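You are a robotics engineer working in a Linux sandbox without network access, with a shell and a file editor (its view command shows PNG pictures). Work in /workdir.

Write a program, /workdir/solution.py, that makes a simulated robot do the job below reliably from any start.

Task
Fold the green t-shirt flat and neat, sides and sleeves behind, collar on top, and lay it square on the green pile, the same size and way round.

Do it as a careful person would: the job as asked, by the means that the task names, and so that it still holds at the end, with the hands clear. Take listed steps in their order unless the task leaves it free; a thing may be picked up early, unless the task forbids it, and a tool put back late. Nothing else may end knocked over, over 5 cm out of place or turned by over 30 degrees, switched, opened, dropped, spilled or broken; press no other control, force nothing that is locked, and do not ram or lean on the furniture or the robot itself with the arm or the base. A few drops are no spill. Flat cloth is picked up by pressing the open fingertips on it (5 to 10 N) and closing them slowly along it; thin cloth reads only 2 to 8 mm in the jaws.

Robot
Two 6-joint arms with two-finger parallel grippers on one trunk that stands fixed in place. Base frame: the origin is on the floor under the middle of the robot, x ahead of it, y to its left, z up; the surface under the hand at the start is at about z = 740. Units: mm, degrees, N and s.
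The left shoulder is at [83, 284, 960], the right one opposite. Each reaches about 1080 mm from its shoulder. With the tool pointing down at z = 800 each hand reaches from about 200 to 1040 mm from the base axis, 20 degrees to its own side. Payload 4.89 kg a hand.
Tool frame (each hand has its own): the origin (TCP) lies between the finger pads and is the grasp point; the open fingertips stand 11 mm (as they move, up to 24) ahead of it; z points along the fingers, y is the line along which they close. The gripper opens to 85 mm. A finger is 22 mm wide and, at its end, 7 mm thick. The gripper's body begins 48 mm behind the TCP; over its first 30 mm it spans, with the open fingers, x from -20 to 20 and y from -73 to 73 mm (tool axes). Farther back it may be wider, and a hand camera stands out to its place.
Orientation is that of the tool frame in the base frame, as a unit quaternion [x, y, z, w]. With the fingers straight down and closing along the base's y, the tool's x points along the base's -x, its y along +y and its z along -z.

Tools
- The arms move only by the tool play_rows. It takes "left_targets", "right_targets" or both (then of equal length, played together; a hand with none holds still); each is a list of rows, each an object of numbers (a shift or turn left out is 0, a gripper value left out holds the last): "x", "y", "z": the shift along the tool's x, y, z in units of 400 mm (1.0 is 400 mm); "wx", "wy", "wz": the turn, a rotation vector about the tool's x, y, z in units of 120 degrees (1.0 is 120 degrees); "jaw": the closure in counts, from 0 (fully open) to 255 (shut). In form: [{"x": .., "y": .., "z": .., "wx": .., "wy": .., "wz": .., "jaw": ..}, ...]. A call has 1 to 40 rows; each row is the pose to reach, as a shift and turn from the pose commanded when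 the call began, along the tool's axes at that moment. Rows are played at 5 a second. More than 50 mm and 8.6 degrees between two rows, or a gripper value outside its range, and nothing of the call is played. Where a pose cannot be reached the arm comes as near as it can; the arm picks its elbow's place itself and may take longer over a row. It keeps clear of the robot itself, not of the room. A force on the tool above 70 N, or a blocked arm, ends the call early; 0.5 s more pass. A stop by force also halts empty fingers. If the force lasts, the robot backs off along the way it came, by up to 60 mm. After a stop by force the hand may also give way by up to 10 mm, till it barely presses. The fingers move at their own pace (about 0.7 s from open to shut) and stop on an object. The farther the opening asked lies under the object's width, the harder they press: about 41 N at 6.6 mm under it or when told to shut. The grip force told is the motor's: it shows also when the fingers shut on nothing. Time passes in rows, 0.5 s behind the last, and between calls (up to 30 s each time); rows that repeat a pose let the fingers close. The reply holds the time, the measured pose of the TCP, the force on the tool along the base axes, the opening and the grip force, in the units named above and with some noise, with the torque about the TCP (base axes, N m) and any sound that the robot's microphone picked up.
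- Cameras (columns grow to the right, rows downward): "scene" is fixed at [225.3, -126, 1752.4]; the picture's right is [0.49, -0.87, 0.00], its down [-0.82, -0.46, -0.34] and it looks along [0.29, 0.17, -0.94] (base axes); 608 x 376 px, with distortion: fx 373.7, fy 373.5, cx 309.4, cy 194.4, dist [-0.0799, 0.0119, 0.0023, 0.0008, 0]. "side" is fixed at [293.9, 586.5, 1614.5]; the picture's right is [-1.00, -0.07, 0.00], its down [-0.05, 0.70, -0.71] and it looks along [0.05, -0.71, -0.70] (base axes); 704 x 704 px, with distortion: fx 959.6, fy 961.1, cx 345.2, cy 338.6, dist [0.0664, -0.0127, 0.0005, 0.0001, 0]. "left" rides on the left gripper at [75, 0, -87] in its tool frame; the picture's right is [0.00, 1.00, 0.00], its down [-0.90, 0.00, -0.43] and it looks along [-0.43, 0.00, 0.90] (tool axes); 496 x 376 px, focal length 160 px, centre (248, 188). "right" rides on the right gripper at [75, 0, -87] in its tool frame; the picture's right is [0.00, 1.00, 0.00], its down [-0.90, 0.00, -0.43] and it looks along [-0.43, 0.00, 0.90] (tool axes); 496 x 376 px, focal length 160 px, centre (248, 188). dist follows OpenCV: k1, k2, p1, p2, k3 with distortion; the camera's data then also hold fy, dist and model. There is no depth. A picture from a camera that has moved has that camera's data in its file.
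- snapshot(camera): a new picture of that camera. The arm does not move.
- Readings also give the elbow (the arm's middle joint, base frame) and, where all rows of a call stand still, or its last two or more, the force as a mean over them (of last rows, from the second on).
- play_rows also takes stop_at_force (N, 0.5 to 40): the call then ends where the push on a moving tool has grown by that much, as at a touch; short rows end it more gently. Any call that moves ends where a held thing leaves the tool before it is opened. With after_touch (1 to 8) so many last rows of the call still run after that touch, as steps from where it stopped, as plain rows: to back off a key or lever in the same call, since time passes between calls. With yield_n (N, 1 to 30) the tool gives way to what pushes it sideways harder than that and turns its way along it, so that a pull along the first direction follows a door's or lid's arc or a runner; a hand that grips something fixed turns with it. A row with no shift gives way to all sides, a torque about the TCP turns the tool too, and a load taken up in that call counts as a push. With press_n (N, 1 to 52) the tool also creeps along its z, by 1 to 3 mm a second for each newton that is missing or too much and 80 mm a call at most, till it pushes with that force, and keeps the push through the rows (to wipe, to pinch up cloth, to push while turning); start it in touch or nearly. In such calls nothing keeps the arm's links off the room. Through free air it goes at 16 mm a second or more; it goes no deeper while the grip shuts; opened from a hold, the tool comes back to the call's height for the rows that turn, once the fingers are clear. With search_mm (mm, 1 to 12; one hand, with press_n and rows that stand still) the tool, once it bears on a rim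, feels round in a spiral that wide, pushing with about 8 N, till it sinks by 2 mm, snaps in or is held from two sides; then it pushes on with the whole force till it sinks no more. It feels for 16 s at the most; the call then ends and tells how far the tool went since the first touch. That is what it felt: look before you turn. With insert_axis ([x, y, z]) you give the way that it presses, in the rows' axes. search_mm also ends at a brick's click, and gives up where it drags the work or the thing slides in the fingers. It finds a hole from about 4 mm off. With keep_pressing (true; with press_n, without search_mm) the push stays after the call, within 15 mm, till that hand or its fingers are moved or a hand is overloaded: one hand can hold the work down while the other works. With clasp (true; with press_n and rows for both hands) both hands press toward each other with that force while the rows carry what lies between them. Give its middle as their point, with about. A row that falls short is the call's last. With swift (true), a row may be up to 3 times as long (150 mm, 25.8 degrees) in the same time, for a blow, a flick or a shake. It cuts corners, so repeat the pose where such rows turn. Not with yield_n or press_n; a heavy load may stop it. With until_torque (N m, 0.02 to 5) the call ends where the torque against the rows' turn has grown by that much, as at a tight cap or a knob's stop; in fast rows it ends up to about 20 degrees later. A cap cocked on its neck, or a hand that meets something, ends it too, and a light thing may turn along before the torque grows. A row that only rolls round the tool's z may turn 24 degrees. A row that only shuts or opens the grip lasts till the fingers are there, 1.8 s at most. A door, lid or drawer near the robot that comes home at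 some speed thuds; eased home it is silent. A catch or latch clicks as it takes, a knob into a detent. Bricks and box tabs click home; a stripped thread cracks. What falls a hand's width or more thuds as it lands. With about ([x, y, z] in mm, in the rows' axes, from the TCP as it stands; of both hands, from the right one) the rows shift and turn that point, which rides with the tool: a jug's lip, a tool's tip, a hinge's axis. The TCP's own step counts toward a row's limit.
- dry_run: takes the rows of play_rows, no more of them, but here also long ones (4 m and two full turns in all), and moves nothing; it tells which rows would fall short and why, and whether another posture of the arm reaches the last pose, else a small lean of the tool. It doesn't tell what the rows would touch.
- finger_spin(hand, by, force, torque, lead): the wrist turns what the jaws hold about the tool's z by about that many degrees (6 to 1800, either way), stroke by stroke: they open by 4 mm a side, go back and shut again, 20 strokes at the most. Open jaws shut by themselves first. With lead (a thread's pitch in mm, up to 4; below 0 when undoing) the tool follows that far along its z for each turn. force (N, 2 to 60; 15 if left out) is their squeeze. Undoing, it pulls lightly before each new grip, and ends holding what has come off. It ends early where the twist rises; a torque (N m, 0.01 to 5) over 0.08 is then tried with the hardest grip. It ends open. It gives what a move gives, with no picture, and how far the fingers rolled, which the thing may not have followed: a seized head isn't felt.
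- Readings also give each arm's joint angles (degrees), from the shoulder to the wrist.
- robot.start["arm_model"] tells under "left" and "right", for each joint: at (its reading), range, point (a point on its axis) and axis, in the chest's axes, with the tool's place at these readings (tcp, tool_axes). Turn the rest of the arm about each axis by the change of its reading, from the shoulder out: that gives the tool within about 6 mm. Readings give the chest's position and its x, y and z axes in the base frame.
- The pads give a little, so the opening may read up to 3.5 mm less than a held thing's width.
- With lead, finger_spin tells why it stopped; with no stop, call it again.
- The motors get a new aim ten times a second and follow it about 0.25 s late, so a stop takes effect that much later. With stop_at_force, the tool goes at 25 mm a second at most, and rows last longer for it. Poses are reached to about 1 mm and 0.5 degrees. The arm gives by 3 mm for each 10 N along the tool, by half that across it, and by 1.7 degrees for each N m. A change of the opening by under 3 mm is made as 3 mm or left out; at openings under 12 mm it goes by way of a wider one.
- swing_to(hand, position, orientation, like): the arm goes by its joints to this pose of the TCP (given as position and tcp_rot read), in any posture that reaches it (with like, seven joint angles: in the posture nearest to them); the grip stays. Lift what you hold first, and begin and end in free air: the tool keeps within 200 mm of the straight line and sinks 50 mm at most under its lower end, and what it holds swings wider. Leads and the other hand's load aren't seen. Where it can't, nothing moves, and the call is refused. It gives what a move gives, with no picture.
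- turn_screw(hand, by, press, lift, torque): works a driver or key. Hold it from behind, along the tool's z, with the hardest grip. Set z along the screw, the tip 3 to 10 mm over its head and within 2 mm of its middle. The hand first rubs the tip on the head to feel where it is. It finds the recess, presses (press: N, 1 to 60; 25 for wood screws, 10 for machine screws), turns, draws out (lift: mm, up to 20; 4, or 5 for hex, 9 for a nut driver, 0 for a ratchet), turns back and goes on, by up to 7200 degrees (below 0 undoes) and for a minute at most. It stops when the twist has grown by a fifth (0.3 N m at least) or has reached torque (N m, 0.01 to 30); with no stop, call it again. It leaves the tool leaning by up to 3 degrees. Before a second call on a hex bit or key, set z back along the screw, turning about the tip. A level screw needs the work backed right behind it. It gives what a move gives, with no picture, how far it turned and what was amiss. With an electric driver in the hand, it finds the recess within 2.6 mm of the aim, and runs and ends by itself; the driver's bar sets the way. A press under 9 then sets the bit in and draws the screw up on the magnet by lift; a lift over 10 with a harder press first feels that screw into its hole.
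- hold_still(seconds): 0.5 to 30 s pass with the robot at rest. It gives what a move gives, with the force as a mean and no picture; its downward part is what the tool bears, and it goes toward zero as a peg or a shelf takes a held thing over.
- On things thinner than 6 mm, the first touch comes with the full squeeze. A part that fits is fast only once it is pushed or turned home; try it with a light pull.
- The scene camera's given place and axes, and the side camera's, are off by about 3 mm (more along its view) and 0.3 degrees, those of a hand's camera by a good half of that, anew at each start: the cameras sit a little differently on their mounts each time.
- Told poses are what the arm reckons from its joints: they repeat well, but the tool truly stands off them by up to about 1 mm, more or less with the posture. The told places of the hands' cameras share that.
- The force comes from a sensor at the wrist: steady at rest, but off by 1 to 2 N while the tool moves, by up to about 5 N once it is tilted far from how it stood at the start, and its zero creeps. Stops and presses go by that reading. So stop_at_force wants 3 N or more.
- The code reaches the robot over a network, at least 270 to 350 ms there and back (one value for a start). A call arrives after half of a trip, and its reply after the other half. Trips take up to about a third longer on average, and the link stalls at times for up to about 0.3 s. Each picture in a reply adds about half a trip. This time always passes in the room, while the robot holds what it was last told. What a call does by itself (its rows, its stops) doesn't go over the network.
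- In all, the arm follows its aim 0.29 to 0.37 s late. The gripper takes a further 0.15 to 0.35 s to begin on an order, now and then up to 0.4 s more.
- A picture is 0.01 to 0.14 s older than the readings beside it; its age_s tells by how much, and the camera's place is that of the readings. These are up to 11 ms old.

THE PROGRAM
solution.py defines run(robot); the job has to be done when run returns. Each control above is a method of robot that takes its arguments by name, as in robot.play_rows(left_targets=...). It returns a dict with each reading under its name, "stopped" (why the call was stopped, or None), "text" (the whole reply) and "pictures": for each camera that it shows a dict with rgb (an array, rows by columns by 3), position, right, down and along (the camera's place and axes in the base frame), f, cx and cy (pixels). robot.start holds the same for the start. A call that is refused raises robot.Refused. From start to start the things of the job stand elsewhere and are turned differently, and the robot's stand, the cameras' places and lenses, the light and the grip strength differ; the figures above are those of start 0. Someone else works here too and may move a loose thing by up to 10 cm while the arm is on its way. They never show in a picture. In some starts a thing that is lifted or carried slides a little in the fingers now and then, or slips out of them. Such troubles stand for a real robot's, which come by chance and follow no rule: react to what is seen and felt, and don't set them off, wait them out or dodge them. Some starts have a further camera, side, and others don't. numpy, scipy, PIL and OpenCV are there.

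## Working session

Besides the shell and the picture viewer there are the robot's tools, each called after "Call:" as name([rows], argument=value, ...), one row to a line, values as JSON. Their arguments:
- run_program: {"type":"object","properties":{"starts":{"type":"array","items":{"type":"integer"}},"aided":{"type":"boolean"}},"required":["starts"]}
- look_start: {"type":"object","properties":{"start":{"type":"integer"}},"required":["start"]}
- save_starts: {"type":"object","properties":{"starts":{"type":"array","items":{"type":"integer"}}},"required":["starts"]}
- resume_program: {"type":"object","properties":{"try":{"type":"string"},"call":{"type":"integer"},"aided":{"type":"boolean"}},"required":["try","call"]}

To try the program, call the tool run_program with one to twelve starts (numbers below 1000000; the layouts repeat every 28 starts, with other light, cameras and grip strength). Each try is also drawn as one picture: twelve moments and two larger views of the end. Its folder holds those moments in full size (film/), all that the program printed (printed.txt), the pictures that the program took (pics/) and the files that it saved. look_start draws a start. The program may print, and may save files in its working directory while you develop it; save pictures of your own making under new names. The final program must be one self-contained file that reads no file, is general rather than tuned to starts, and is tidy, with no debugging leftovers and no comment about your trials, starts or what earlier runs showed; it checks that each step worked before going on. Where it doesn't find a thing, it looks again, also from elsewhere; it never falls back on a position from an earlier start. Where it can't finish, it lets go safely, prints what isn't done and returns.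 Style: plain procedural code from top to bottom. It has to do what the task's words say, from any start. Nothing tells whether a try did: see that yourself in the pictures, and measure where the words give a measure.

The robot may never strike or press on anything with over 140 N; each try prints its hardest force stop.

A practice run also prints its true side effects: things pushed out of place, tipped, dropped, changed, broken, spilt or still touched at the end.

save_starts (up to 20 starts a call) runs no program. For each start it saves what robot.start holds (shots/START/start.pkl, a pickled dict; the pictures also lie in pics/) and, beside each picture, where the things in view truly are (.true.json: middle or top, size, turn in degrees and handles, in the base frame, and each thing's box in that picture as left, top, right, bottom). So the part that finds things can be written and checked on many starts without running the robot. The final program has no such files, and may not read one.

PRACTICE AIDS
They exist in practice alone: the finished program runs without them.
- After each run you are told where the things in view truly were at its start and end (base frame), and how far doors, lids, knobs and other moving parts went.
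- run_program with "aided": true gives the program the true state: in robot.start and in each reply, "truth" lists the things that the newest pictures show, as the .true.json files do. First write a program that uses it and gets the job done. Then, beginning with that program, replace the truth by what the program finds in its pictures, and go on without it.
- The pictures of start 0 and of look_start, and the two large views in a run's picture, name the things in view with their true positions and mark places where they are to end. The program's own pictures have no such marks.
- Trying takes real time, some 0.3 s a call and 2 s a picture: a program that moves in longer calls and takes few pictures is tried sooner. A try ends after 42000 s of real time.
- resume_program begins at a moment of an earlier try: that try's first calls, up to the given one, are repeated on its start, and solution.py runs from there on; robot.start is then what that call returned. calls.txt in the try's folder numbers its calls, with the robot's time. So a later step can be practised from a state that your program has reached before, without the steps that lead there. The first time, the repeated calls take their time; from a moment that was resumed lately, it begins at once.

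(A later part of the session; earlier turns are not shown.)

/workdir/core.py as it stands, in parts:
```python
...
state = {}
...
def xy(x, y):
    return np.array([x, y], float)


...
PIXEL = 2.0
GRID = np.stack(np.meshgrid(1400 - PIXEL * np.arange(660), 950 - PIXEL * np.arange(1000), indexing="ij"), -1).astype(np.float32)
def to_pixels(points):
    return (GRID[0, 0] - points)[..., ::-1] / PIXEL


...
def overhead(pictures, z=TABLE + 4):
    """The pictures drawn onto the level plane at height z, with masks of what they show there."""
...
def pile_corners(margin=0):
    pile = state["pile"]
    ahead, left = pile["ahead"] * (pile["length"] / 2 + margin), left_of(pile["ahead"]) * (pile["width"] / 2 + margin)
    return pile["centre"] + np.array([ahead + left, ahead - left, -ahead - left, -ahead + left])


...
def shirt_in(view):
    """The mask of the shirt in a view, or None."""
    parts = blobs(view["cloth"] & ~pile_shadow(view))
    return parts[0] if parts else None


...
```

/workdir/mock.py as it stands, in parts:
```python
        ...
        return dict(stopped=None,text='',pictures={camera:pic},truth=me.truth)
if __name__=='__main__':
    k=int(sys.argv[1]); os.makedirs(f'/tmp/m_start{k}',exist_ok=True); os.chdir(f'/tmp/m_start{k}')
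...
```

```bash
cd /workdir && sed -n 481,930p core.py
```

```text
    """Look over the table from high up, along its length or across it."""
    travel({hand: viewpoint(hand, at((x, 280 * SIDE[hand]), TABLE), 620, 0 if lengthwise else 90 * SIDE[hand]) for hand in HANDS})
    return [look(hand) for hand in HANDS]


def table_extent(pictures, axis, band):
    """From where to where the table reaches along an axis, judged within a band of the other one. Else None."""
    view = overhead(pictures, TABLE)
    counted = view["seen"] & (GRID[..., 1 - axis] > band[0]) & (GRID[..., 1 - axis] < band[1])
    share = ((view["green"] | view["wood"]) & counted).sum(1 - axis) / (counted.sum(1 - axis) + 1)
    labels, count = label(share > 0.7)
    if count == 0:
        return None
    along = (GRID[:, 0, 0], GRID[0, :, 1])[axis][labels == 1 + np.argmax(np.bincount(labels)[1:])]
    return float(along.min()), float(along.max())


def find_table():
    """Note where the table's edges are. Returns a view of the table, or None."""
    table = state["table"] = dict(near=100, far=1400, left=950, right=-1050)
    for hand in HANDS:
        look(hand, state["robot"].start["pictures"].get(hand))
    pictures = scan(560, False)
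    depth = table_extent(pictures, 0, (-350, 350))
    if depth is None:
        return None
    table["near"], table["far"] = depth
    pictures += scan(np.mean(depth) - 40, True)
    length = table_extent(pictures, 1, depth)
    if length is None:
        return None
    table["right"], table["left"] = length
    return overhead(pictures, TABLE + 20)


def edge_lines(points, centre, ahead):
    """The median distances of an outline's four sides from a centre: ahead, left, behind, right."""
    distances = []
    for direction in (ahead, left_of(ahead), -ahead, -left_of(ahead)):
        out, along = (points - centre) @ direction, (points - centre) @ left_of(direction)
        distances.append(np.median(out[(out > 0) & (abs(along) < 0.6 * abs(along).max())]))
    return np.array(distances)


def rectangle(points, ahead):
    """The rectangle that an outline follows, turned as nearly as possible toward ahead."""
    centre = (points.min(0) + points.max(0)) / 2
    for _ in range(3):
        slopes = []
        for direction in (left_of(ahead), -ahead, -left_of(ahead)):
            out, along = (points - centre) @ direction, (points - centre) @ left_of(direction)
            side = (out > 0) & (abs(along) < 0.65 * abs(along).max())
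            slopes.append(np.polyfit(along[side], out[side], 1)[0])
        ahead = toward(bearing(ahead) - np.degrees(np.arctan(np.mean(slopes))))
        front, left, back, right = edge_lines(points, centre, ahead)
        centre = centre + ahead * (front - back) / 2 + left_of(ahead) * (left - right) / 2
    return dict(centre=centre, ahead=ahead, length=front + back, width=left + right)


def logo(view, mask):
    """The middle of the flame within a mask and the direction in which it points, or None."""
    flames = blobs(view["flame"] & mask, 2, 400)
    if not flames:
        return None
    flame = GRID[flames[0]].mean(0)
    bars = blobs(view["white"] & mask & (norm(GRID - flame) < 75), 3, 300)
    return (flame, unit(flame - GRID[bars[0]].mean(0))) if bars else None


def spot_pile(view):
    """The middle of the squarest piece of cloth that shows a logo, or None."""
    best = None
    for part in blobs(view["cloth"], 30, 25000):
        points = outline(part).astype(np.float32)
        centre, size, _ = cv2.minAreaRect(points)
        fill = cv2.contourArea(points) / (size[0] * size[1])
        if fill > 0.82 and (view["flame"] & part).any() and (best is None or fill > best[0]):
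            best = fill, np.array(centre)


def top_height(pictures, centre):
    """The height at which two pictures agree on the print round the centre."""
    patch = np.stack(np.meshgrid(np.arange(-60, 61, 2), np.arange(-60, 61, 2)), -1) + centre
    heights, scores = np.arange(TABLE, TABLE + 150), []
    for z in heights:
        points = np.dstack([patch, np.full(patch.shape[:2], z)])
        a, b = [sample(picture, points)[0][..., 0].ravel() for picture in pictures]
        scores.append(np.corrcoef(a, b)[0, 1])
    return heights[np.nanargmax(scores)]


def measure_pile(centre):
    """Look at the pile from close by. Returns its rectangle, with ahead toward the collar, or None."""
    for _ in range(3):
        pictures = []
        for shift in (xy(0, 130), xy(0, 0)):
            travel({"left": rest_pose("left"), "right": viewpoint("right", at(centre + shift, TABLE + 40), 330, 0)})
            pictures.append(look("right"))
        view = overhead(pictures[1:], TABLE + 40)
        parts = [part for part in blobs(view["cloth"], 20, 25000) if logo(view, part)]
        if not parts:
            return None
        part = min(parts, key=lambda part: norm(GRID[part].mean(0) - centre))
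        seen_at, flame = GRID[part].mean(0).astype(float), logo(view, part)[0]
        if norm(seen_at - centre) < 35:
            top = top_height(pictures, flame)
            view = overhead(pictures[1:], top - 3)
            part = min(blobs(view["cloth"], 20, 25000), key=lambda part: norm(GRID[part].mean(0) - centre))
            mark = logo(view, part)
            return mark and dict(rectangle(outline(part), mark[1]), top=top, flame=mark[0])
        centre = seen_at
    return None


def pile_corners(margin=0):
    pile = state["pile"]
    ahead, left = pile["ahead"] * (pile["length"] / 2 + margin), left_of(pile["ahead"]) * (pile["width"] / 2 + margin)
    return pile["centre"] + np.array([ahead + left, ahead - left, -ahead - left, -ahead + left])


def pile_shadow(view):
    """The part of a view that the pile fills."""
    foot, mask = pile_corners(16), np.zeros(GRID.shape[:2], np.uint8)
    eye = min(view["eyes"], key=lambda eye: norm(eye[:2] - state["pile"]["centre"]))
    top = eye[:2] + (foot - eye[:2]) * (eye[2] - view["z"]) / (eye[2] - state["pile"]["top"])
    cv2.fillConvexPoly(mask, cv2.convexHull(to_pixels(np.r_[foot, top]).astype(np.int32)), 1)
    return mask > 0


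def shirt_in(view):
    """The mask of the shirt in a view, or None."""
    parts = blobs(view["cloth"] & ~pile_shadow(view))
    return parts[0] if parts else None


def find_shirt(centre):
    """Look for the shirt round the centre, then all over the table. Returns a view that has all of it, and its mask."""
    middle = (state["table"]["near"] + state["table"]["far"]) / 2 - 40
    for _ in range(3):
        view = survey(centre)
        mask = shirt_in(view)
        if mask is not None and view["seen"][cv2.dilate(mask.astype(np.uint8), disc(8)) > 0].all():
            break
        if mask is None:
            mask = shirt_in(overhead(scan(middle, False) + scan(middle, True)))
        if mask is None:
            return view, None
        centre = GRID[mask].mean(0).astype(float)
    return view, shirt_in(view)


def tip_grip(points, i, inset=14):
    """Where to pinch the tip at point i of an outline, and the direction into the cloth."""
    inward = unit(points[np.arange(i - 22, i + 23) % len(points)].mean(0) - points[i])
    ahead = points[(i + 22) % len(points)] - points[i - 22]
    inward = unit(inward + unit(left_of(ahead)))
    return points[i] + inset * inward, bearing(inward)


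def find_hem(points):
    """The hem's corners in an outline, in the order of the outline, or None."""
    before, after = points - np.roll(points, 25, 0), np.roll(points, -25, 0) - points
    bend = wrap(bearing(after) - bearing(before))
    corners = [i for i in np.flatnonzero(bend > 50) if bend[i] == bend[np.arange(i - 20, i + 21) % len(points)].max()]
    best = None
    for i, j in itertools.permutations(corners, 2):
        edge = points[np.arange(i, j if j > i else j + len(points)) % len(points)]
        along, width = unit(points[j] - points[i]), norm(points[j] - points[i])
        bulge = abs((edge - points[i]) @ left_of(along)).max()
        if not 0.85 * HEM < width < 1.1 * HEM or bulge > 25:
            continue
        sides = [points[(k + way * np.arange(20, 70)) % len(points)] - points[k] for k, way in ((i, -1), (j, 1))]
        slant = max(abs(wrap(bearing(side) - bearing(along) - 90)).max() for side in sides)
        if slant < 28 and (best is None or slant + bulge < best[0]):
            best = slant + bulge, points[i], points[j]
    return best and best[1:]


def measure_body(points):
    """The frame of a shirt that lies spread: the hem's middle, the way to the collar, and the length. Else None."""
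    hem = find_hem(points)
    if hem is None:
        return None
    origin, ahead = (hem[0] + hem[1]) / 2, left_of(unit(hem[1] - hem[0]))
    for _ in range(2):
        u, v = (points - origin) @ ahead, (points - origin) @ left_of(ahead)
        if not 0.9 * LENGTH < u.max() < 1.1 * LENGTH:
            return None
        sides = [np.median(v[(u > 30) & (u < 200) & (v * way > 0)]) for way in (1, -1)]
        top = (u > 0.7 * LENGTH) & (abs(v) < 160)
        order = np.argsort(v[top])
        def profile(offsets):
            return np.interp(offsets, v[top][order], u[top][order])
        offsets = np.arange(0, 110, 2)
        lopsided, neck = min((np.std(profile(c + offsets) - profile(c - offsets)), c) for c in range(-45, 46))
        collar = origin + ahead * profile(neck) + left_of(ahead) * neck
        waist = origin + ahead * 115 + left_of(ahead) * np.mean(sides)
        origin = origin + ahead * np.median(u[(u < 60) & (abs(v) < 110)])
        ahead = unit(collar - waist)
        origin = waist + ahead * ((origin - waist) @ ahead)
    return dict(origin=origin, ahead=ahead, length=np.percentile(((points - origin) @ ahead)[top], 92),
                width=sides[0] - sides[1], lopsided=lopsided)


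def corner_grip(mask, direction, inset=14):
    """The point of a mask that lies farthest in a direction and that far inside."""
    inside = GRID[cv2.distanceTransform(mask.astype(np.uint8), cv2.DIST_L2, 5) * PIXEL >= inset + 1].astype(float)
    return inside[np.argmax(inside @ direction)]


# ---------------------------------------------------------------- spreading

def work_place():
    """Where the middle of the hem lies for folding. The collar then points to the left."""
    near = state["table"]["near"]
    x = max(near + 240, min(near + 300, 700), 555)
    return xy(x, max(pile_corners()[:, 1].max() + 70, -180, 420 - np.sqrt(1030 ** 2 - (x + 100) ** 2)))


def hang_and_lay(view, grips, closing, slant, lift, lay, spans, holding=()):
    """Lift two points of the shirt, pull the cloth between them taut, and lay it down.

    lift and lay are lists of (middle of the hands, height, direction from the right hand to the left).
    In the air the fingers close at slant to that direction. spans has the width when lifted and the one expected.
    """
    ways = {}
    for hand in HANDS:
        offset = slant + 180 * round((closing[hand] - lift[0][2] - slant) / 180)
        ways[hand] = [(grips[hand], closing[hand])]
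        for keys, span in zip((lift, lay), spans):
            ways[hand] += [(at(middle + SIDE[hand] * toward(line) * span / 2, z), line + offset) for middle, z, line in keys]
    poses, _ = plan(ways, holding)
    if not (pinch({hand: poses[hand] for hand in HANDS if hand not in holding}, view) and carry(poses, 1, 1 + len(lift), 60)):
        set_down()
        return False
    outward = at(toward(lift[-1][2]), 0)
    move({hand: [shifted(state["pose"][hand], SIDE[hand] * outward * (spans[1] - spans[0] + 90) / 2)] for hand in HANDS}, 10, stop_at_force=3)
    more = (norm(fingertips("left") - fingertips("right")) - 12 - spans[1]) / 2
    poses = {hand: [shifted(pose, SIDE[hand] * more * at(toward(key[2]), 0)) for pose, key in zip(poses[hand][-len(lay):], lay)]
             for hand in HANDS}
    laid = all(map(holds, HANDS)) and carry(poses, 0, step=44)
    set_down()
    return laid


def lay_by_tips(view, grips, closing, holding=()):
    """Lay the shirt down from two tips, away from the robot. Returns the places of the tips, or None."""
    near = state["table"]["near"]
    y = min(work_place()[1] + 260, state["table"]["left"] - 280)
    start = max(near + 15, 370)
    end = min(start + 460, 975)
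    middle = (grips["left"] + grips["right"])[:2] / 2
    line = 90 + wrap(bearing(grips["left"] - grips["right"]) - 90)
    span = min(norm(grips["left"] - grips["right"]) + 40, 470)
    lift = [(xy(start + 60, y), TABLE + 450, 90)]
    if not holding:
        lift.insert(0, ((middle + lift[0][0]) / 2, TABLE + 300, (line + 90) / 2))
    lay = [(xy(start, y), TABLE + 440, 90), (xy(start + 110, y), TABLE + 340, 90), (xy(end, y), TABLE + 22, 90)]
    laid = hang_and_lay(view, grips, closing, 0, lift, lay, (span, 540), holding)
    return [fingertips(hand)[:2] for hand in HANDS] if laid else None


def draw_out(view, points):
    """Hang the heap from its leftmost tip, trail it over the table, and take the trailing tip with the other hand."""
    grip, inward = tip_grip(points, np.argmax(points[:, 1]))
    inward = wrap(inward + 90) - 90
    x, y = max(state["table"]["near"] + 200, 520), max(work_place()[1], -200)
    poses, _ = plan({"left": [(at(grip, TABLE + 3), inward), (at(grip, TABLE + 300), inward), (at((x, y + 40), TABLE + 660), -90),
                              (at((x, y + 200), TABLE + 530), -90), (at((x, y + 440), TABLE + 300), -90)]})
    travel({"right": rest_pose("right")})
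    if not (pinch(poses, view) and carry(poses, 1, 3, 70) and carry(poses, 3)):
        set_down()
        return None
    travel({"right": viewpoint("right", at((x, y + 150), TABLE), 360, -90)})
    mask = shirt_in(overhead([look("right")]))
    if mask is None:
        set_down()
        return None
    points = outline(mask)
    grip, inward = tip_grip(points, np.argmax(np.where(points[:, 1] < points[:, 1].min() + 110, points @ [0.9, -1], -np.inf)))
    return lay_by_tips(None, {"left": fingertips("left"), "right": at(grip, TABLE + 3)}, {"left": -90, "right": inward}, ["left"])


def lay_by_apex(view, points, ends):
    """The shirt lies doubled along the line between the ends: take the tip farthest from it, and the far end."""
    apex = np.argmax(abs((points - ends[0]) @ left_of(unit(ends[1] - ends[0]))))
    end = max(ends, key=lambda end: norm(end - points[apex]))
    far = np.argmax(np.where(norm(points - end) < 90, norm(points - points[apex]), 0))
    tips = dict(zip(HANDS, sorted((tip_grip(points, i) for i in (apex, far)), key=lambda tip: -tip[0][1])))
    return lay_by_tips(view, {hand: at(tips[hand][0], TABLE + 3) for hand in HANDS}, {hand: tips[hand][1] for hand in HANDS})


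def lay_by_hem(view, mask, hem, turn_over):
    """Lift the shirt by the corners of its hem and lay it across the table at the work place."""
    along = unit(hem[1] - hem[0])
    inward = left_of(along)
    corners = [corner_grip(mask & (norm(GRID - corner) < 90), way * along - inward) for corner, way in zip(hem, (-1, 1))]
    right, left = corners[::-1] if turn_over else corners
    line = 90 + wrap(bearing(left - right) - 90)
    place = work_place()
    limit = min(state["table"]["left"] - 20, np.sqrt(1010 ** 2 - (place[0] - 195) ** 2) - 325)
    drag = np.clip(limit - place[1] - LENGTH, 15, 100)
    top = place + xy(0, LENGTH + drag)
    lift = [((left + right) / 2 + 60 * inward, TABLE + 200, line)]
    lay = [((lift[0][0] + top) / 2, TABLE + LENGTH + 40, (line + 35) / 2), (top, TABLE + LENGTH + 10, 35),
           (place + xy(0, 0.7 * LENGTH + 0.8 * drag), TABLE + 0.67 * LENGTH, 12),
           (place + xy(0, 0.35 * LENGTH + 0.7 * drag), TABLE + 0.35 * LENGTH, 0),
           (place + xy(0, 0.5 * drag), TABLE + 25, 0), (place + xy(0, 14), TABLE + 12, 0)]
    return hang_and_lay(view, {"left": at(left, TABLE + 2), "right": at(right, TABLE + 2)}, dict.fromkeys(HANDS, bearing(inward)),
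                        90, lift, lay, (norm(left - right), HEM - 28))


def spread(centre):
    """Work on the shirt until it lies flat and face down at the work place. Returns a view of it and its frame, or None."""
    ends, narrow = None, 0
    for _ in range(VAR.get('rounds', 9)):
        view, mask = find_shirt(centre)
        if mask is None:
            return None
        points = outline(mask)
        hem, body = find_hem(points), measure_body(points)
        face_up = (view["flame"] & mask).sum() * PIXEL ** 2 > 300
        if body and not face_up and norm(body["origin"] - work_place()) < 70 and abs(bearing(body["ahead"]) - 90) < 15:
            narrow += 1
            if body["width"] > 0.92 * HEM or narrow > 1:
                return view, body
        centre = work_place() + xy(0, LENGTH / 2)
        if hem:
            ends = None
            lay_by_hem(view, mask, hem, face_up if body else (hem[1] - hem[0]) @ [1, 1] < 0)
        else:
            ends = lay_by_apex(view, points, ends) if ends else draw_out(view, points)
    return None


# ---------------------------------------------------------------- folding

def pinch_style(grips, inward):
    style = VAR['style']
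    if style == 'A':
        return grips, grips, dict(opening=45)
    if style == 'B':
        grips = {hand: grips[hand] - 5 * inward[hand] for hand in HANDS}
        return grips, grips, dict(opening=28)
    return ({hand: grips[hand] - 12 * inward[hand] for hand in HANDS}, {hand: grips[hand] + 9 * inward[hand] for hand in HANDS},
            dict(opening=45, sweep={hand: 21 * inward[hand] for hand in HANDS}))


def fold(view, grips, inward, origin, across, land):
    """Pinch at the grips and lay them over to their mirror images about the line through the origin."""
    ways = {}
    starts, grips, options = pinch_style(grips, inward)
    for hand, grip in grips.items():
        reach, closing = (grip - origin) @ across, bearing(inward[hand])
        ways[hand] = [(at(starts[hand], TABLE + 2), closing)]
        for a in np.radians([30, 60, 90, 120, 150, 180]):
            ways[hand].append((at(grip - across * reach * (1 - np.cos(a)), TABLE + max(0.8 * reach * np.sin(a), 0) + land * a / np.pi), closing))
    poses, _ = plan(ways)
    done = pinch(poses, view, **options) and carry(poses, step=35)
    set_down()
    return done


def fold_side(view, body, way):
    """Fold one side and its sleeve onto the back."""
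    mask, ahead, out = shirt_in(view), body["ahead"], way * left_of(body["ahead"])
    u = (GRID - body["origin"]) @ ahead
    grips = {"left": corner_grip(mask & (u > 0.5 * LENGTH) & on_table(0), out + 0.35 * ahead), "right": corner_grip(mask, out - ahead)}
    inward = {"left": -out, "right": -out} if VAR['side'] == 'n' else {"left": -ahead, "right": ahead}
    return fold(view, grips, inward, body["origin"] + out * (state["pile"]["width"] / 2 + 2), out, 16)


def fold_hem(view, body):
    """Fold the lower half onto the back of the upper one."""
    mask, ahead = shirt_in(view), body["ahead"]
    grips = {hand: corner_grip(mask, -SIDE[hand] * left_of(ahead) - ahead) for hand in HANDS}
    crease = body["origin"] + ahead * (body["length"] - state["pile"]["length"] - 3)
    return fold(view, grips, dict.fromkeys(HANDS, ahead), crease, -ahead, 34)


def put_on_pile(view, body):
    """Lift the folded shirt by its collar end and lay it on the pile, face up."""
    mask, pile = shirt_in(view), state["pile"]
    points = outline(mask)
    packet = rectangle(points, body["ahead"])
    ahead, end = packet["ahead"], VAR['end']
    print('packet', packet)
    grips = {hand: corner_grip(mask, end * ahead - SIDE[hand] * left_of(ahead), 16) for hand in HANDS}
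    starts, options = grips, dict(opening=55, force=9)
    if VAR['style'] == 'C':
        starts = {hand: grips[hand] + 14 * end * ahead for hand in HANDS}
        grips = {hand: grips[hand] - 11 * end * ahead for hand in HANDS}
        options['sweep'] = dict.fromkeys(HANDS, -25 * end * ahead)
    line, goal, length, top = bearing(ahead) - 90, bearing(pile["ahead"]) + 90, packet["length"], pile["top"]
    middle = packet["centre"] + end * ahead * (length / 2 - 16)
    final, back = pile["centre"] + end * pile["ahead"] * (length / 2 - 16), -end * pile["ahead"]
    keys = [(middle - 50 * end * ahead, TABLE + 130, line), (middle - 120 * end * ahead, top + length + 25, (3 * line + goal) / 4),
            (final + back * (length + 10), top + length + 25, goal), (final + back * (length + 5), top + length - 15, goal),
            (final + back * (0.6 * length + 8), top + 0.62 * length, goal), (final + back * (0.25 * length + 8), top + 0.3 * length, goal),
            (final, top + 22, goal)]
    ways = {}
    for hand in HANDS:
        u, v = (grips[hand] - middle) @ ahead, abs((grips[hand] - middle) @ left_of(ahead))
        ways[hand] = [(at(starts[hand], TABLE + 4 + 27 * np.sin(np.radians(VAR['tilt']))), line + 90 + 90 * (1 + end))]
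        ways[hand] += [(at(c + SIDE[hand] * v * toward(a) + (u * pile["ahead"] if i > 1 else u * ahead), z), a + 90 + 90 * (1 + end))
                       for i, (c, z, a) in enumerate(keys)]
    poses, _ = plan(ways, tilt=VAR['tilt'])
    done = pinch(poses, view, **options) and carry(poses, 1, 4, 45)
    state["robot"].snapshot(camera="scene")
    done = done and carry(poses, 4, step=30)
    set_down()
    return done


def run(robot):
    state.update(robot=robot, reading=robot.start, camera={}, balance={})
    state["pose"] = {hand: measured(hand) for hand in HANDS}
    view = find_table()
    state["pile"] = measure_pile(spot_pile(view))
    print(state["table"], state["pile"])
    result = spread(GRID[shirt_in(view)].mean(0).astype(float))
    if not result:
        return
    view, body = result
    print(body)
    centre = body["origin"] + body["ahead"] * LENGTH / 2
    for way in (-1, 1):
        for _ in range(2):
            done = fold_side(view, body, way)
            view = survey(centre, 350, TABLE + 8)
            if done:
                break
            VAR['style'] = 'A'
    for _ in range(2):
        done = fold_hem(view, body)
        view = survey(body["origin"] + body["ahead"] * 300, 350, TABLE + 18)
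        if done:
            break
        VAR['style'] = 'A'
    put_on_pile(view, body)
    travel({"left": rest_pose("left"), "right": viewpoint("right", at(state["pile"]["centre"], TABLE + 40), 330, 0)})
    overhead([look("right")], state["pile"]["top"] + 15)
```

```bash
cd /workdir && cat dev.py variants.py build.sh lg.py mont.py; ls runs runs/007_start0
```

```text
# ================================================================ dev hooks
import os as _os, sys as _sys, time as _time, pickle as _pickle, traceback as _tb
_run, _overhead, _plan = run, overhead, plan
_D = dict(n=0, v=0, t0=0, truth=None)
def _shirt():
    for t in _D['truth'] or []:
        if t['name'] == 'green t-shirt': return t
def _where():
    return '/'.join(f.name for f in _tb.extract_stack()[:-2] if f.name in globals() and f.name not in ('run', 'play', 'move', 'spread') and not f.name.startswith('_'))
class _Log:
    def __init__(s, robot): s.robot = robot; s.start = robot.start; s.Refused = robot.Refused
    def __getattr__(s, name):
        def call(**kw):
            r = getattr(s.robot, name)(**kw); _D['n'] += 1
            if r.get('truth'): _D['truth'] = r['truth']
            if 'time' in r:
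                P = [arm(h, np.array(r[h + '_position']), Rotation.from_quat(r[h + '_tcp_rot'])) for h in HANDS]
                print(f"#{_D['n']} [{_time.time() - _D['t0']:.0f}s] {_where()} t={r['time']}", *[f"{h[0]} {r[h + '_position']} F{r[h + '_ft_force']} o{r[h + '_opening']}" for h in HANDS], 'gap %.0f' % gap(P[0][0], P[1][0])[0], flush=True)
                extra = [l for l in r['text'].split('\n') if l and not l.startswith(('left_', 'right_', 'time', 'chest', 'left joints', 'right joints'))]
                if extra: print('    !', extra)
            return r
        return call
def overhead(pictures, z=TABLE + 4):
    view = _overhead(pictures, z); w = _where()
    if 'still_there' in w: return view
    _D['v'] += 1; name = 'v%02d' % _D['v']; t = _shirt()
    print('    view', name, 'after call', _D['n'], w, *(['truth', t['own_corners'], 'neck', t['neck'], 'open', t['lies_open'], 'top', t['top_z']] if t else []))
    _pickle.dump(([{k: v for k, v in p.items() if k != 'whole'} for p in pictures], z, _D['truth'], {k: state.get(k) for k in ('table', 'pile', 'balance')}, w), open(name + '.pkl', 'wb'))
    return view
def plan(ways, holding=(), tilt=0):
    poses, cost = _plan(ways, holding, tilt)
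    print('    plan cost %.0f' % cost, *['\n      %s %s' % (h, [(int(arm(h, *q)[1][0]), int(np.degrees(np.arccos(np.clip(-q[1].apply(UP)[2], -1, 1)))), int(roll_of(h, q))) for q in w]) for h, w in poses.items()])
    return poses, cost
def run(robot):
    _sys.stdout = open('log.txt', 'w', buffering=1); _D['t0'] = _time.time(); _D['truth'] = robot.start.get('truth')
    np.set_printoptions(precision=2, suppress=True, legacy='1.25')
    k = int(_os.getcwd().split('start')[-1].split('_')[0]); exec(open('/workdir/variants.py').read(), dict(VAR=VAR, k=k)); print('VAR', VAR)
    print([t for t in _D['truth'] or [] if t['name'].startswith('folded')][:1])
    _run(_Log(robot))
VAR.update(rounds=4, style='ABC'[k % 3], side='nu'[k % 2], tilt=[0, 15, 30, 0][(k // 3) % 4], end=-1 if (k // 3) % 4 == 3 else 1)
cat /workdir/core.py /workdir/dev.py > /workdir/solution.py
import sys,re
f=sys.argv[1]; a=int(sys.argv[2]) if len(sys.argv)>2 else 0; b=int(sys.argv[3]) if len(sys.argv)>3 else 9999
n=0
for l in open(f'runs/{f}/log.txt'):
    m=re.match(r'#(\d+)',l)
    if m: n=int(m.group(1))
    if not a<=n<=b or l.startswith('      ') : continue
    if m and ' travel ' in l: continue
    l=re.sub(r'(-?\d+)\.\d(?=[,\]])',r'\1',l.rstrip()); l=l.replace(', ',',')
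    print(l[:190])
import sys, cv2, numpy as np, glob
out=sys.argv[1]; cols=int(sys.argv[2]); w=int(sys.argv[3]); fs=[f for a in sys.argv[4:] for f in sorted(glob.glob(a))]
ims=[]
for f in fs:
    im=cv2.imread(f); im=cv2.resize(im,(w,int(w*im.shape[0]/im.shape[1])),interpolation=cv2.INTER_AREA if w<im.shape[1] else cv2.INTER_CUBIC)
    cv2.putText(im,f.replace('runs/','').replace('start','s').replace('pics/','').replace('.png','').replace('.jpg',''),(3,14),0,.45,(0,255,255),1); ims.append(im)
rows=[]
for i in range(0,len(ims),cols):
    g=ims[i:i+cols]; h=max(x.shape[0] for x in g)
    g=[np.pad(x,((0,h-x.shape[0]),(0,0),(0,0))) for x in g]+[np.zeros((h,w,3),np.uint8)]*(cols-len(g)); rows.append(np.hstack(g))
cv2.imwrite('pics/'+out+'.png',np.vstack(rows))
runs:
003_start4
004_start10
004_start11
004_start14
004_start4
004_start7
004_start9
005_start0
005_start1
005_start11
005_start15
005_start2
005_start23
005_start3
005_start4
005_start5
005_start6
005_start7
005_start8
006_start0
006_start1
006_start11
006_start15
006_start2
006_start23
006_start3
006_start4
006_start5
006_start7
006_start8
006_start9
007_start0
007_start1
007_start10
007_start11
007_start2
007_start3
007_start4
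007_start5
007_start6
007_start7
007_start8
007_start9

runs/007_start0:
calls.txt
film.png
log.txt
printed.txt
solution.py
v01.pkl
v02.pkl
v03.pkl
v04.pkl
v05.pkl
v06.pkl
v07.pkl
v08.pkl
v09.pkl
v10.pkl
v11.pkl
v12.pkl
v13.pkl
```

```bash
cd /workdir && cat > vw.py <<'EOF'
import sys, pickle, glob, re, cv2, numpy as np, core
from core import *
def load(f):
    pics,z,truth,st,where=pickle.load(open(f,'rb'))
    core.state.update(st); 
    if core.state.get('balance') is None: core.state['balance']={}
    return overhead(pics,z),truth,where,pics
def tile(f,half=330,size=330,centre=None):
    view,truth,where,pics=load(f)
    t=[x for x in truth or [] if x['name']=='green t-shirt']
    im=np.clip(view['image']*1.3,0,255).astype(np.uint8)[...,::-1].copy()
    c=centre
    if c is None:
        m=shirt_in(view) if state.get('pile') else None
        if where=='' or 'check' in where or m is None: c=state['pile']['centre'] if state.get('pile') else xy(700,0)
        else: c=(GRID[m].min(0)+GRID[m].max(0))/2
    k=size/(2*half/PIXEL)
    px=to_pixels(np.array(c,float))
    M=np.array([[k,0,size/2-k*px[0]],[0,k,size/2-k*px[1]]],np.float32)
    out=cv2.warpAffine(im,M,(size,size),flags=cv2.INTER_CUBIC)
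    def P(p): q=to_pixels(np.array(p[:2],float)); return tuple(int(v) for v in (M[:,:2]@q+M[:,2]))
    if t:
        for i,p in enumerate(t[0]['own_corners']): cv2.circle(out,P(p),3,(0,0,255) if i<2 else (255,0,255),-1); cv2.putText(out,str(i),P(p),0,.4,(255,255,255),1)
        cv2.circle(out,P(t[0]['neck']),3,(255,255,0),-1)
    if state.get('pile'): cv2.polylines(out,[np.array([P(p) for p in pile_corners()])],True,(0,255,255),1)
    cv2.putText(out,re.sub(r'runs/|start|.pkl','',f)+' '+where[-22:],(3,12),0,.38,(0,255,255),1)
    return out
if __name__=='__main__':
    out,cols,half,size=sys.argv[1],*map(int,sys.argv[2:5])
    fs=[]
    for a in sys.argv[5:]:
        if ':' in a:
            d,i,j=a.split(':'); L=sorted(glob.glob(f'runs/{d}/v*.pkl'))[int(i) if i else None:int(j) if j else None]; fs+=L+[None]*((-len(L))%cols if len(L)>1 else 0)
        else: fs+=sorted(glob.glob(a))
    ims=[tile(f,half,size) if f else np.zeros((size,size,3),np.uint8) for f in fs]
    ims+=[np.zeros((size,size,3),np.uint8)]*((-len(ims))%cols)
    cv2.imwrite(f'pics/{out}.png',np.vstack([np.hstack(ims[i:i+cols]) for i in range(0,len(ims),cols)]))
EOF
mkdir -p pics; python3 vw.py a 5 330 340 007_start0:-5: 007_start1:-5: 007_start2:-5: 007_start3:-5: 007_start4:-5:; python3 vw.py b 5 330 340 007_start5:-5: 007_start7:-5: 007_start8:-5: 007_start11:-5:
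```

```text
(no output)
```

View /workdir/pics/a.png

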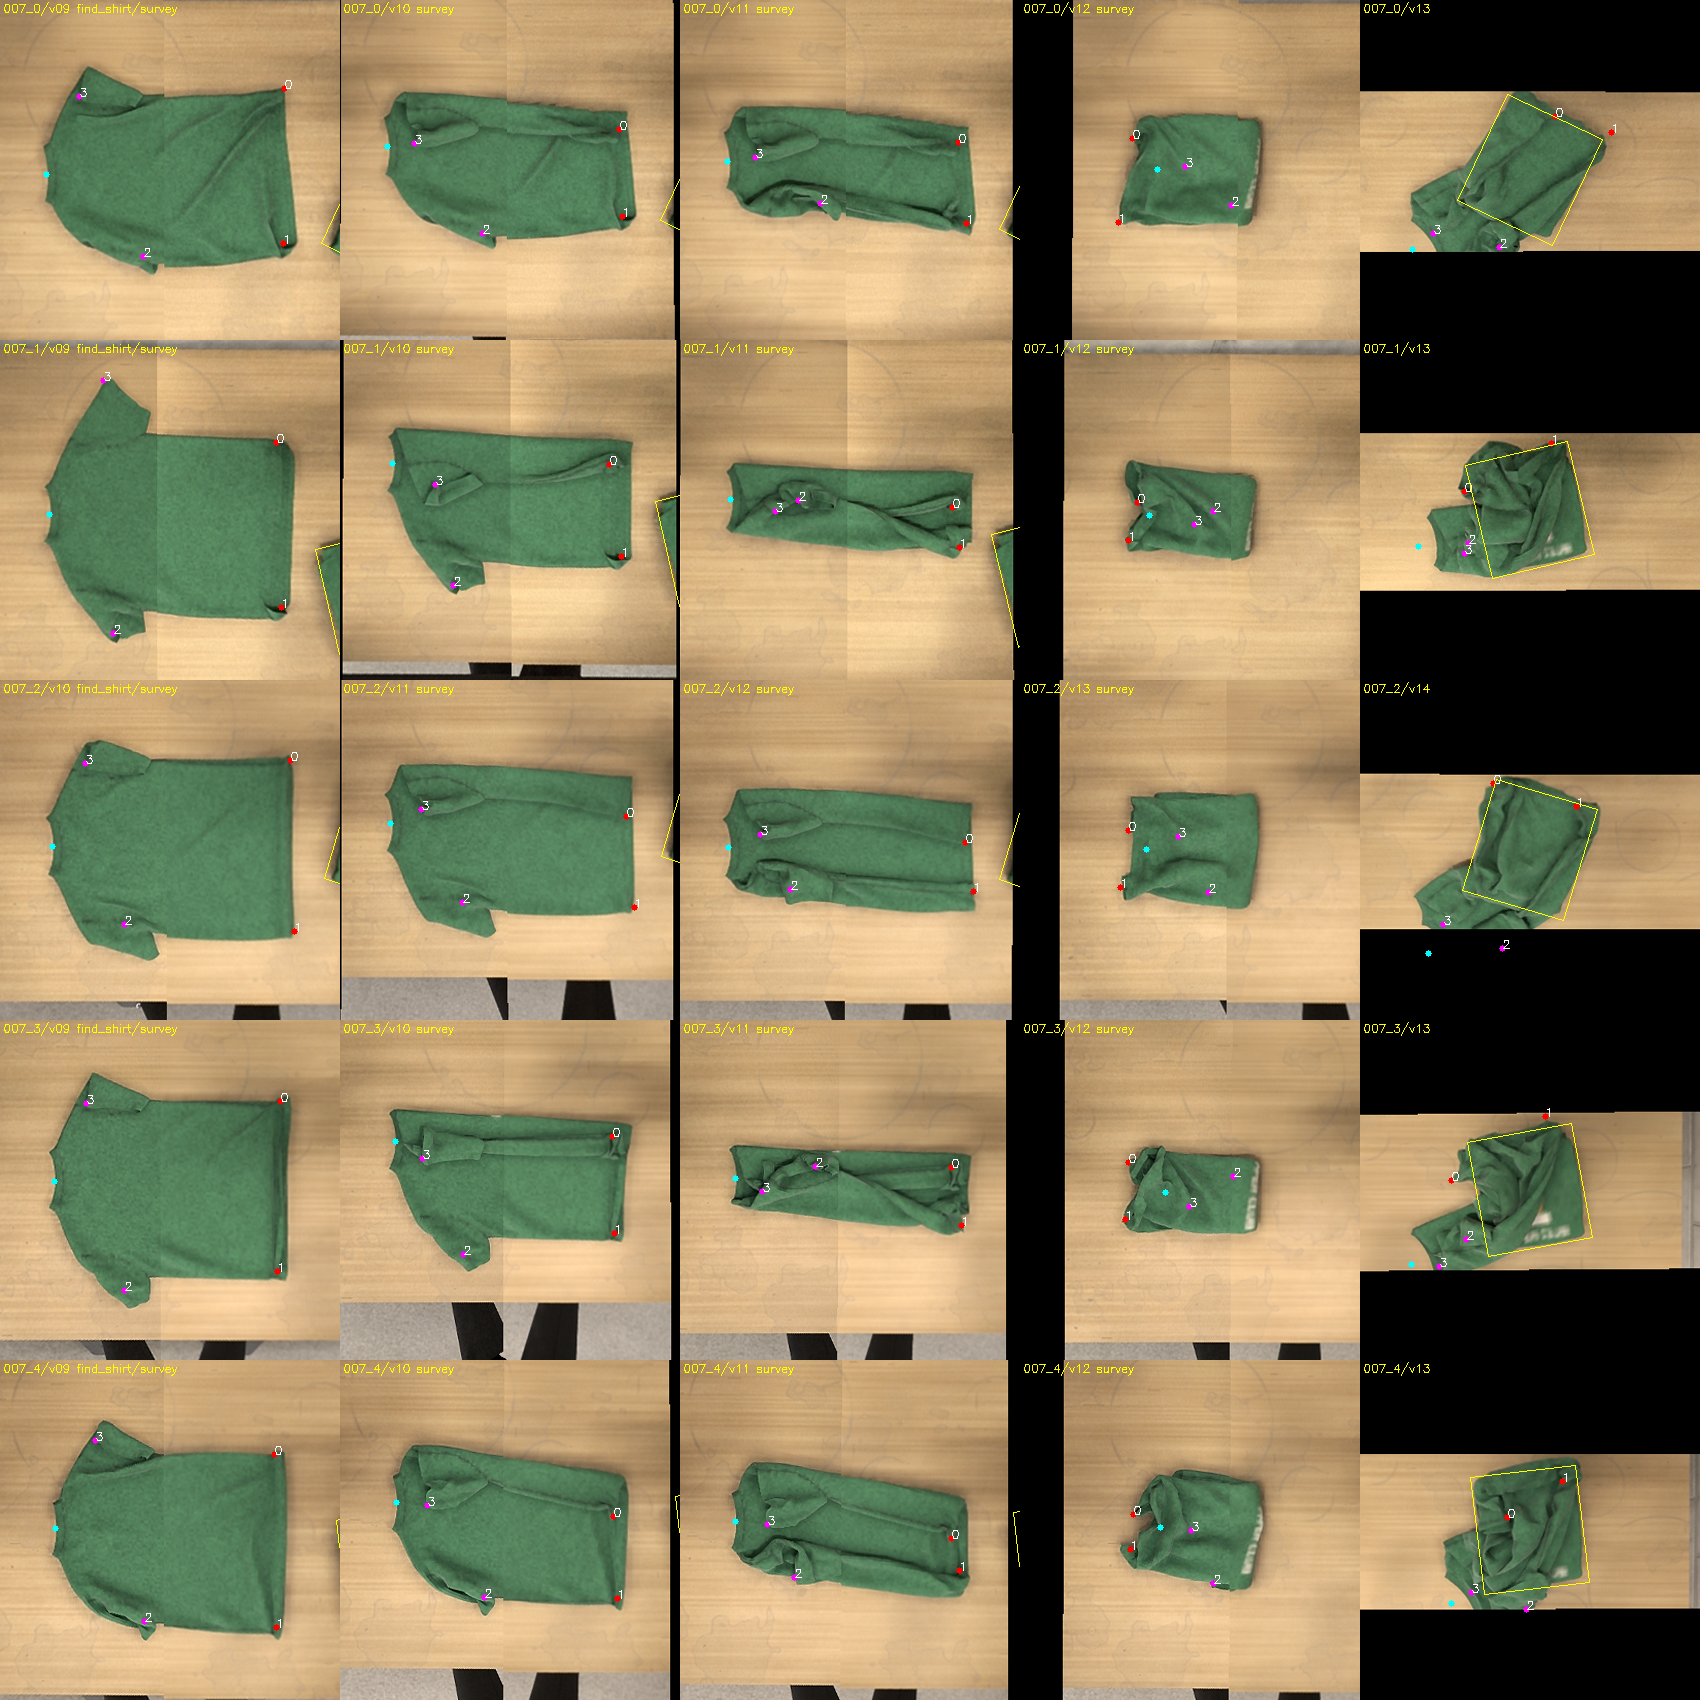

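View /workdir/pics/b.png

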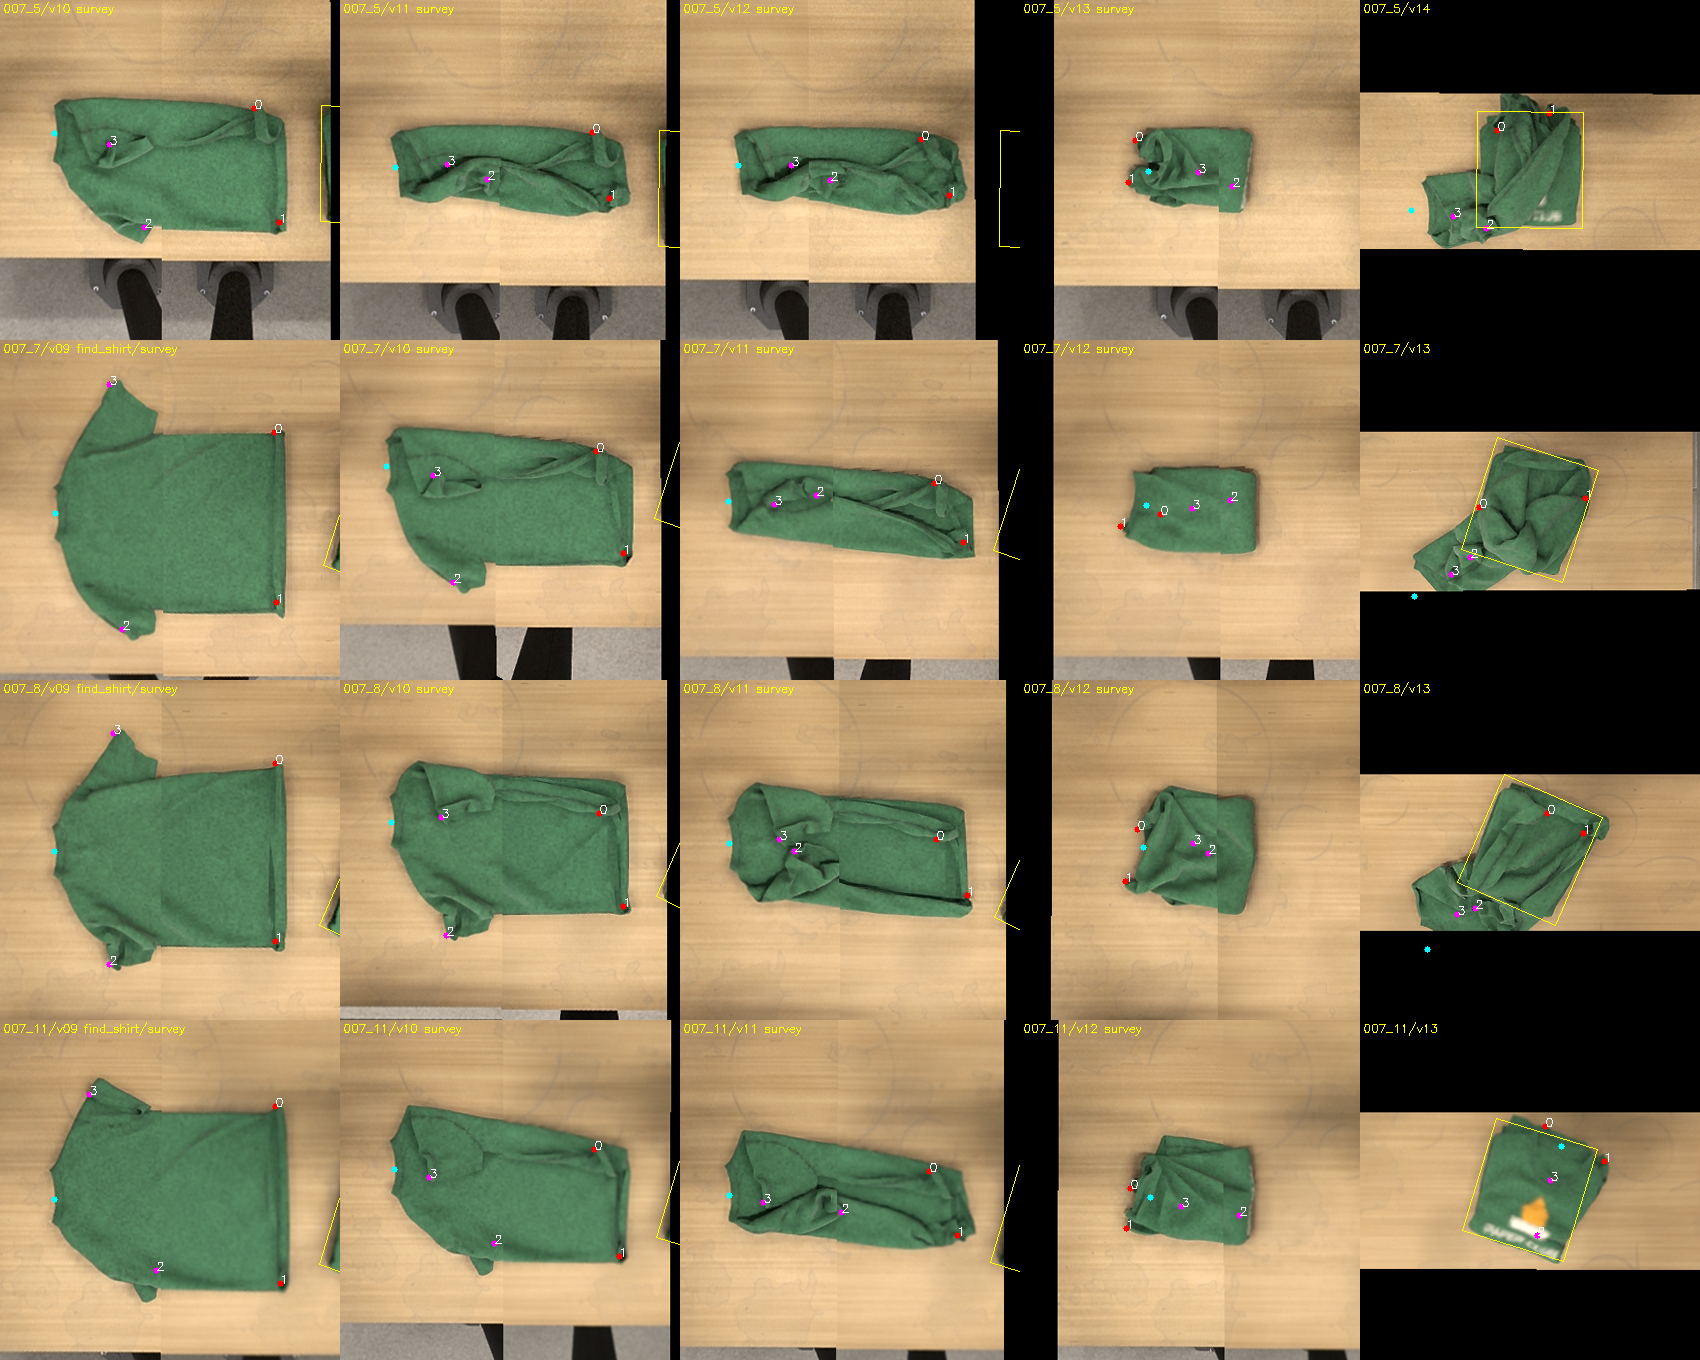

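```bash
cd /workdir && python3 lg.py 007_start2 45 100 | cut -c1-220; python3 vw.py c 3 280 560 runs/007_start2/v1[0-4].pkl runs/007_start11/v13.pkl
```

```text
#46 [1607s] lay_by_hem/hang_and_lay/pinch/travel t=94.4 l [841,-2,820] F[0,-0,-0] o45.6 r [521,-4,820] F[0,0,0] o45.6 gap 109
#48 [1620s] lay_by_hem/hang_and_lay/pinch t=96.8 l [840,-1,766] F[-0,-0,0] o45.6 r [521,-4,765] F[0,0,0] o45.6 gap 116
#49 [1671s] lay_by_hem/hang_and_lay/pinch t=98.9 l [840,-1,765] F[-2,0,8] o3.2 r [522,-3,766] F[-1,-0,6] o4.0 gap 115
#50 [1733s] lay_by_hem/hang_and_lay/carry t=101.2 l [837,58,962] F[-0,-0,-1] o3.2 r [521,55,963] F[0,0,-0] o4.0 gap 89
#51 [1781s] lay_by_hem/hang_and_lay t=103.3 l [856,58,961] F[-3,0,-0] o3.2 r [503,55,962] F[2,0,-0] o4.0 gap 68
    ! ["stopped in row 5 (left hand): the force on the tool changed by as much as was asked; the commanded pose now lies on the row's line,as far along as the tool got"]
#52 [1983s] lay_by_hem/hang_and_lay/carry t=112.5 l [759,-51,776] F[-1,-0,-1] o3.2 r [416,-52,776] F[1,0,-0] o4.0 gap 132
#53 [2030s] lay_by_hem/hang_and_lay/set_down t=114.5 l [759,-52,776] F[-1,0,-1] o3.2 r [416,-52,776] F[0,0,-0] o4.0 gap 131
#54 [2064s] lay_by_hem/hang_and_lay/set_down/let_go t=116.2 l [759,-52,776] F[-0,0,-0] o32.0 r [416,-52,777] F[-0,0,-0] o32.0 gap 131
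#55 [2086s] find_shirt/survey/travel t=119.6 l [587,430,1074] F[0,-0,-0] o32.0 r [587,-91,1073] F[-0,0,-0] o32.0 gap 324
    view v10 after call 57 find_shirt/survey truth [[762,-71,748],[430,-79,742],[444,250,741],[756,326,750]] neck [594,391,742] open 0.89 top 768.0
{'origin': array([584.93,-73.11]),'ahead': array([0.04,1.  ]),'length': 468.6268709576529,'width': 351.20281725942914,'lopsided': 3.309111383035687}
    plan cost 2
#58 [2099s] fold_side/fold/pinch/travel t=125.3 l [794,315,821] F[-0,-0,-0] o46.0 r [764,-56,820] F[0,0,-0] o46.0 gap 225
#60 [2117s] fold_side/fold/pinch t=127.7 l [793,316,766] F[0,-0,0] o46.0 r [763,-57,766] F[-0,0,-0] o46.0 gap 227
#61 [2188s] fold_side/fold/pinch t=130.4 l [773,317,766] F[2,0,7] o4.8 r [743,-55,766] F[1,-1,7] o2.3 gap 227
#62 [2252s] fold_side/fold/carry t=132.9 l [636,321,778] F[-0,0,-0] o4.4 r [636,-51,778] F[-0,-0,0] o2.3 gap 226
#63 [2282s] fold_side/fold/set_down t=134.0 l [636,321,778] F[-0,-0,-0] o4.4 r [637,-51,778] F[-0,0,0] o2.3 gap 226
#64 [2325s] fold_side/fold/set_down/let_go t=135.8 l [636,321,778] F[-0,0,-0] o32.4 r [637,-51,778] F[-0,0,0] o32.4 gap 227
#65 [2356s] survey/travel t=140.3 l [593,393,1009] F[0,-1,-0] o32.4 r [593,-66,1007] F[0,0,-0] o32.4 gap 262
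    view v11 after call 67 survey truth [[610,-69,746],[434,-84,742],[444,250,741],[624,328,746]] neck [597,389,742] open 0.74 top 775.0
    plan cost 1
#68 [2368s] fold_side/fold/pinch/travel t=146.0 l [410,310,820] F[-0,-0,-0] o45.2 r [427,-63,821] F[-0,-0,0] o45.2 gap 227
#70 [2384s] fold_side/fold/pinch t=148.3 l [410,310,765] F[0,-0,-0] o45.2 r [427,-63,765] F[-0,0,-0] o45.6 gap 227
#71 [2465s] fold_side/fold/pinch t=151.1 l [431,309,765] F[-0,0,2] o3.6 r [449,-64,766] F[-2,0,7] o2.9 gap 227
#72 [2585s] fold_side/fold/carry t=153.4 l [559,304,777] F[-1,0,-0] o3.6 r [512,-67,778] F[-0,0,0] o2.3 gap 228
#73 [2655s] fold_side/fold/set_down t=154.5 l [559,305,777] F[-0,-0,-0] o3.6 r [511,-66,778] F[-0,0,0] o2.3 gap 228
#74 [2709s] fold_side/fold/set_down/let_go t=156.2 l [559,305,777] F[-0,-0,-0] o32.4 r [511,-66,778] F[0,0,0] o32.4 gap 228
#75 [2746s] survey/travel t=160.8 l [593,393,1008] F[-0,0,-0] o32.4 r [593,-66,1008] F[-0,0,-0] o32.4 gap 261
    view v12 after call 77 survey truth [[605,-71,746],[510,-85,755],[515,269,751],[622,328,746]] neck [595,389,742] open 0.56 top 775.0
    plan cost 15
#78 [2759s] fold_hem/fold/pinch/travel t=165.9 l [668,-77,821] F[-1,-0,-0] o45.6 r [484,-84,821] F[-0,0,0] o45.6 gap 37
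#80 [2777s] fold_hem/fold/pinch t=168.3 l [668,-77,765] F[-0,0,0] o45.6 r [484,-83,767] F[0,0,0] o45.6 gap 37
#81 [2851s] fold_hem/fold/pinch t=171.0 l [668,-58,766] F[-0,-2,6] o4.0 r [485,-63,767] F[-1,-0,6] o3.2 gap 34
#82 [2992s] fold_hem/fold/carry t=176.1 l [685,383,797] F[-0,-0,0] o3.6 r [499,402,798] F[0,1,1] o3.2 gap 33
#83 [3026s] fold_hem/fold/set_down t=177.3 l [685,383,797] F[-0,-0,0] o3.6 r [499,402,798] F[0,1,1] o3.2 gap 33
#84 [3072s] fold_hem/fold/set_down/let_go t=179.0 l [685,383,797] F[-0,-0,0] o32.8 r [499,402,798] F[0,0,1] o32.0 gap 33
#85 [3119s] survey/travel t=184.4 l [596,455,1018] F[-0,0,-0] o32.8 r [596,-2,1017] F[-0,-0,0] o32.0 gap 260
    view v13 after call 87 survey truth [[635,417,746],[526,432,743],[515,262,750],[624,319,746]] neck [598,381,742] open 0.3 top 781.0
packet {'centre': array([602.43,289.37]),'ahead': array([0.1 ,0.99]),'length': 242.7231128421226,'width': 214.4697376564277}
    plan cost 22
#88 [3136s] put_on_pile/pinch/travel t=191.6 l [685,403,822] F[-0,0,0] o54.9 r [515,421,825] F[0,1,1] o55.2 gap 53
#90 [3159s] put_on_pile/pinch t=193.9 l [685,404,768] F[-0,0,0] o54.9 r [516,422,770] F[0,1,2] o55.2 gap 55
#91 [3237s] put_on_pile/pinch t=196.6 l [684,380,766] F[0,3,9] o4.4 r [517,398,768] F[-0,3,10] o4.8 gap 51
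#92 [3363s] put_on_pile/carry t=201.9 l [482,-155,1067] F[-0,1,-1] o4.0 r [440,-309,1067] F[-0,0,-0] o4.0 gap 67
#94 [3477s] put_on_pile/carry t=206.2 l [723,-224,825] F[0,-0,-0] o4.0 r [683,-383,824] F[-0,0,-0] o4.0 gap 75
#95 [3505s] put_on_pile/set_down t=207.3 l [723,-224,825] F[0,0,-0] o4.0 r [682,-383,824] F[-0,0,-0] o4.0 gap 75
#96 [3568s] put_on_pile/set_down/let_go t=209.0 l [723,-224,825] F[0,0,-0] o32.0 r [682,-383,824] F[-0,0,-0] o32.0 gap 75
    view v14 after call 98  truth [[740,-197,785],[696,-358,794],[421,-214,751],[468,-99,746]] neck [410,-70,742] open 0.49 top 832.0
```

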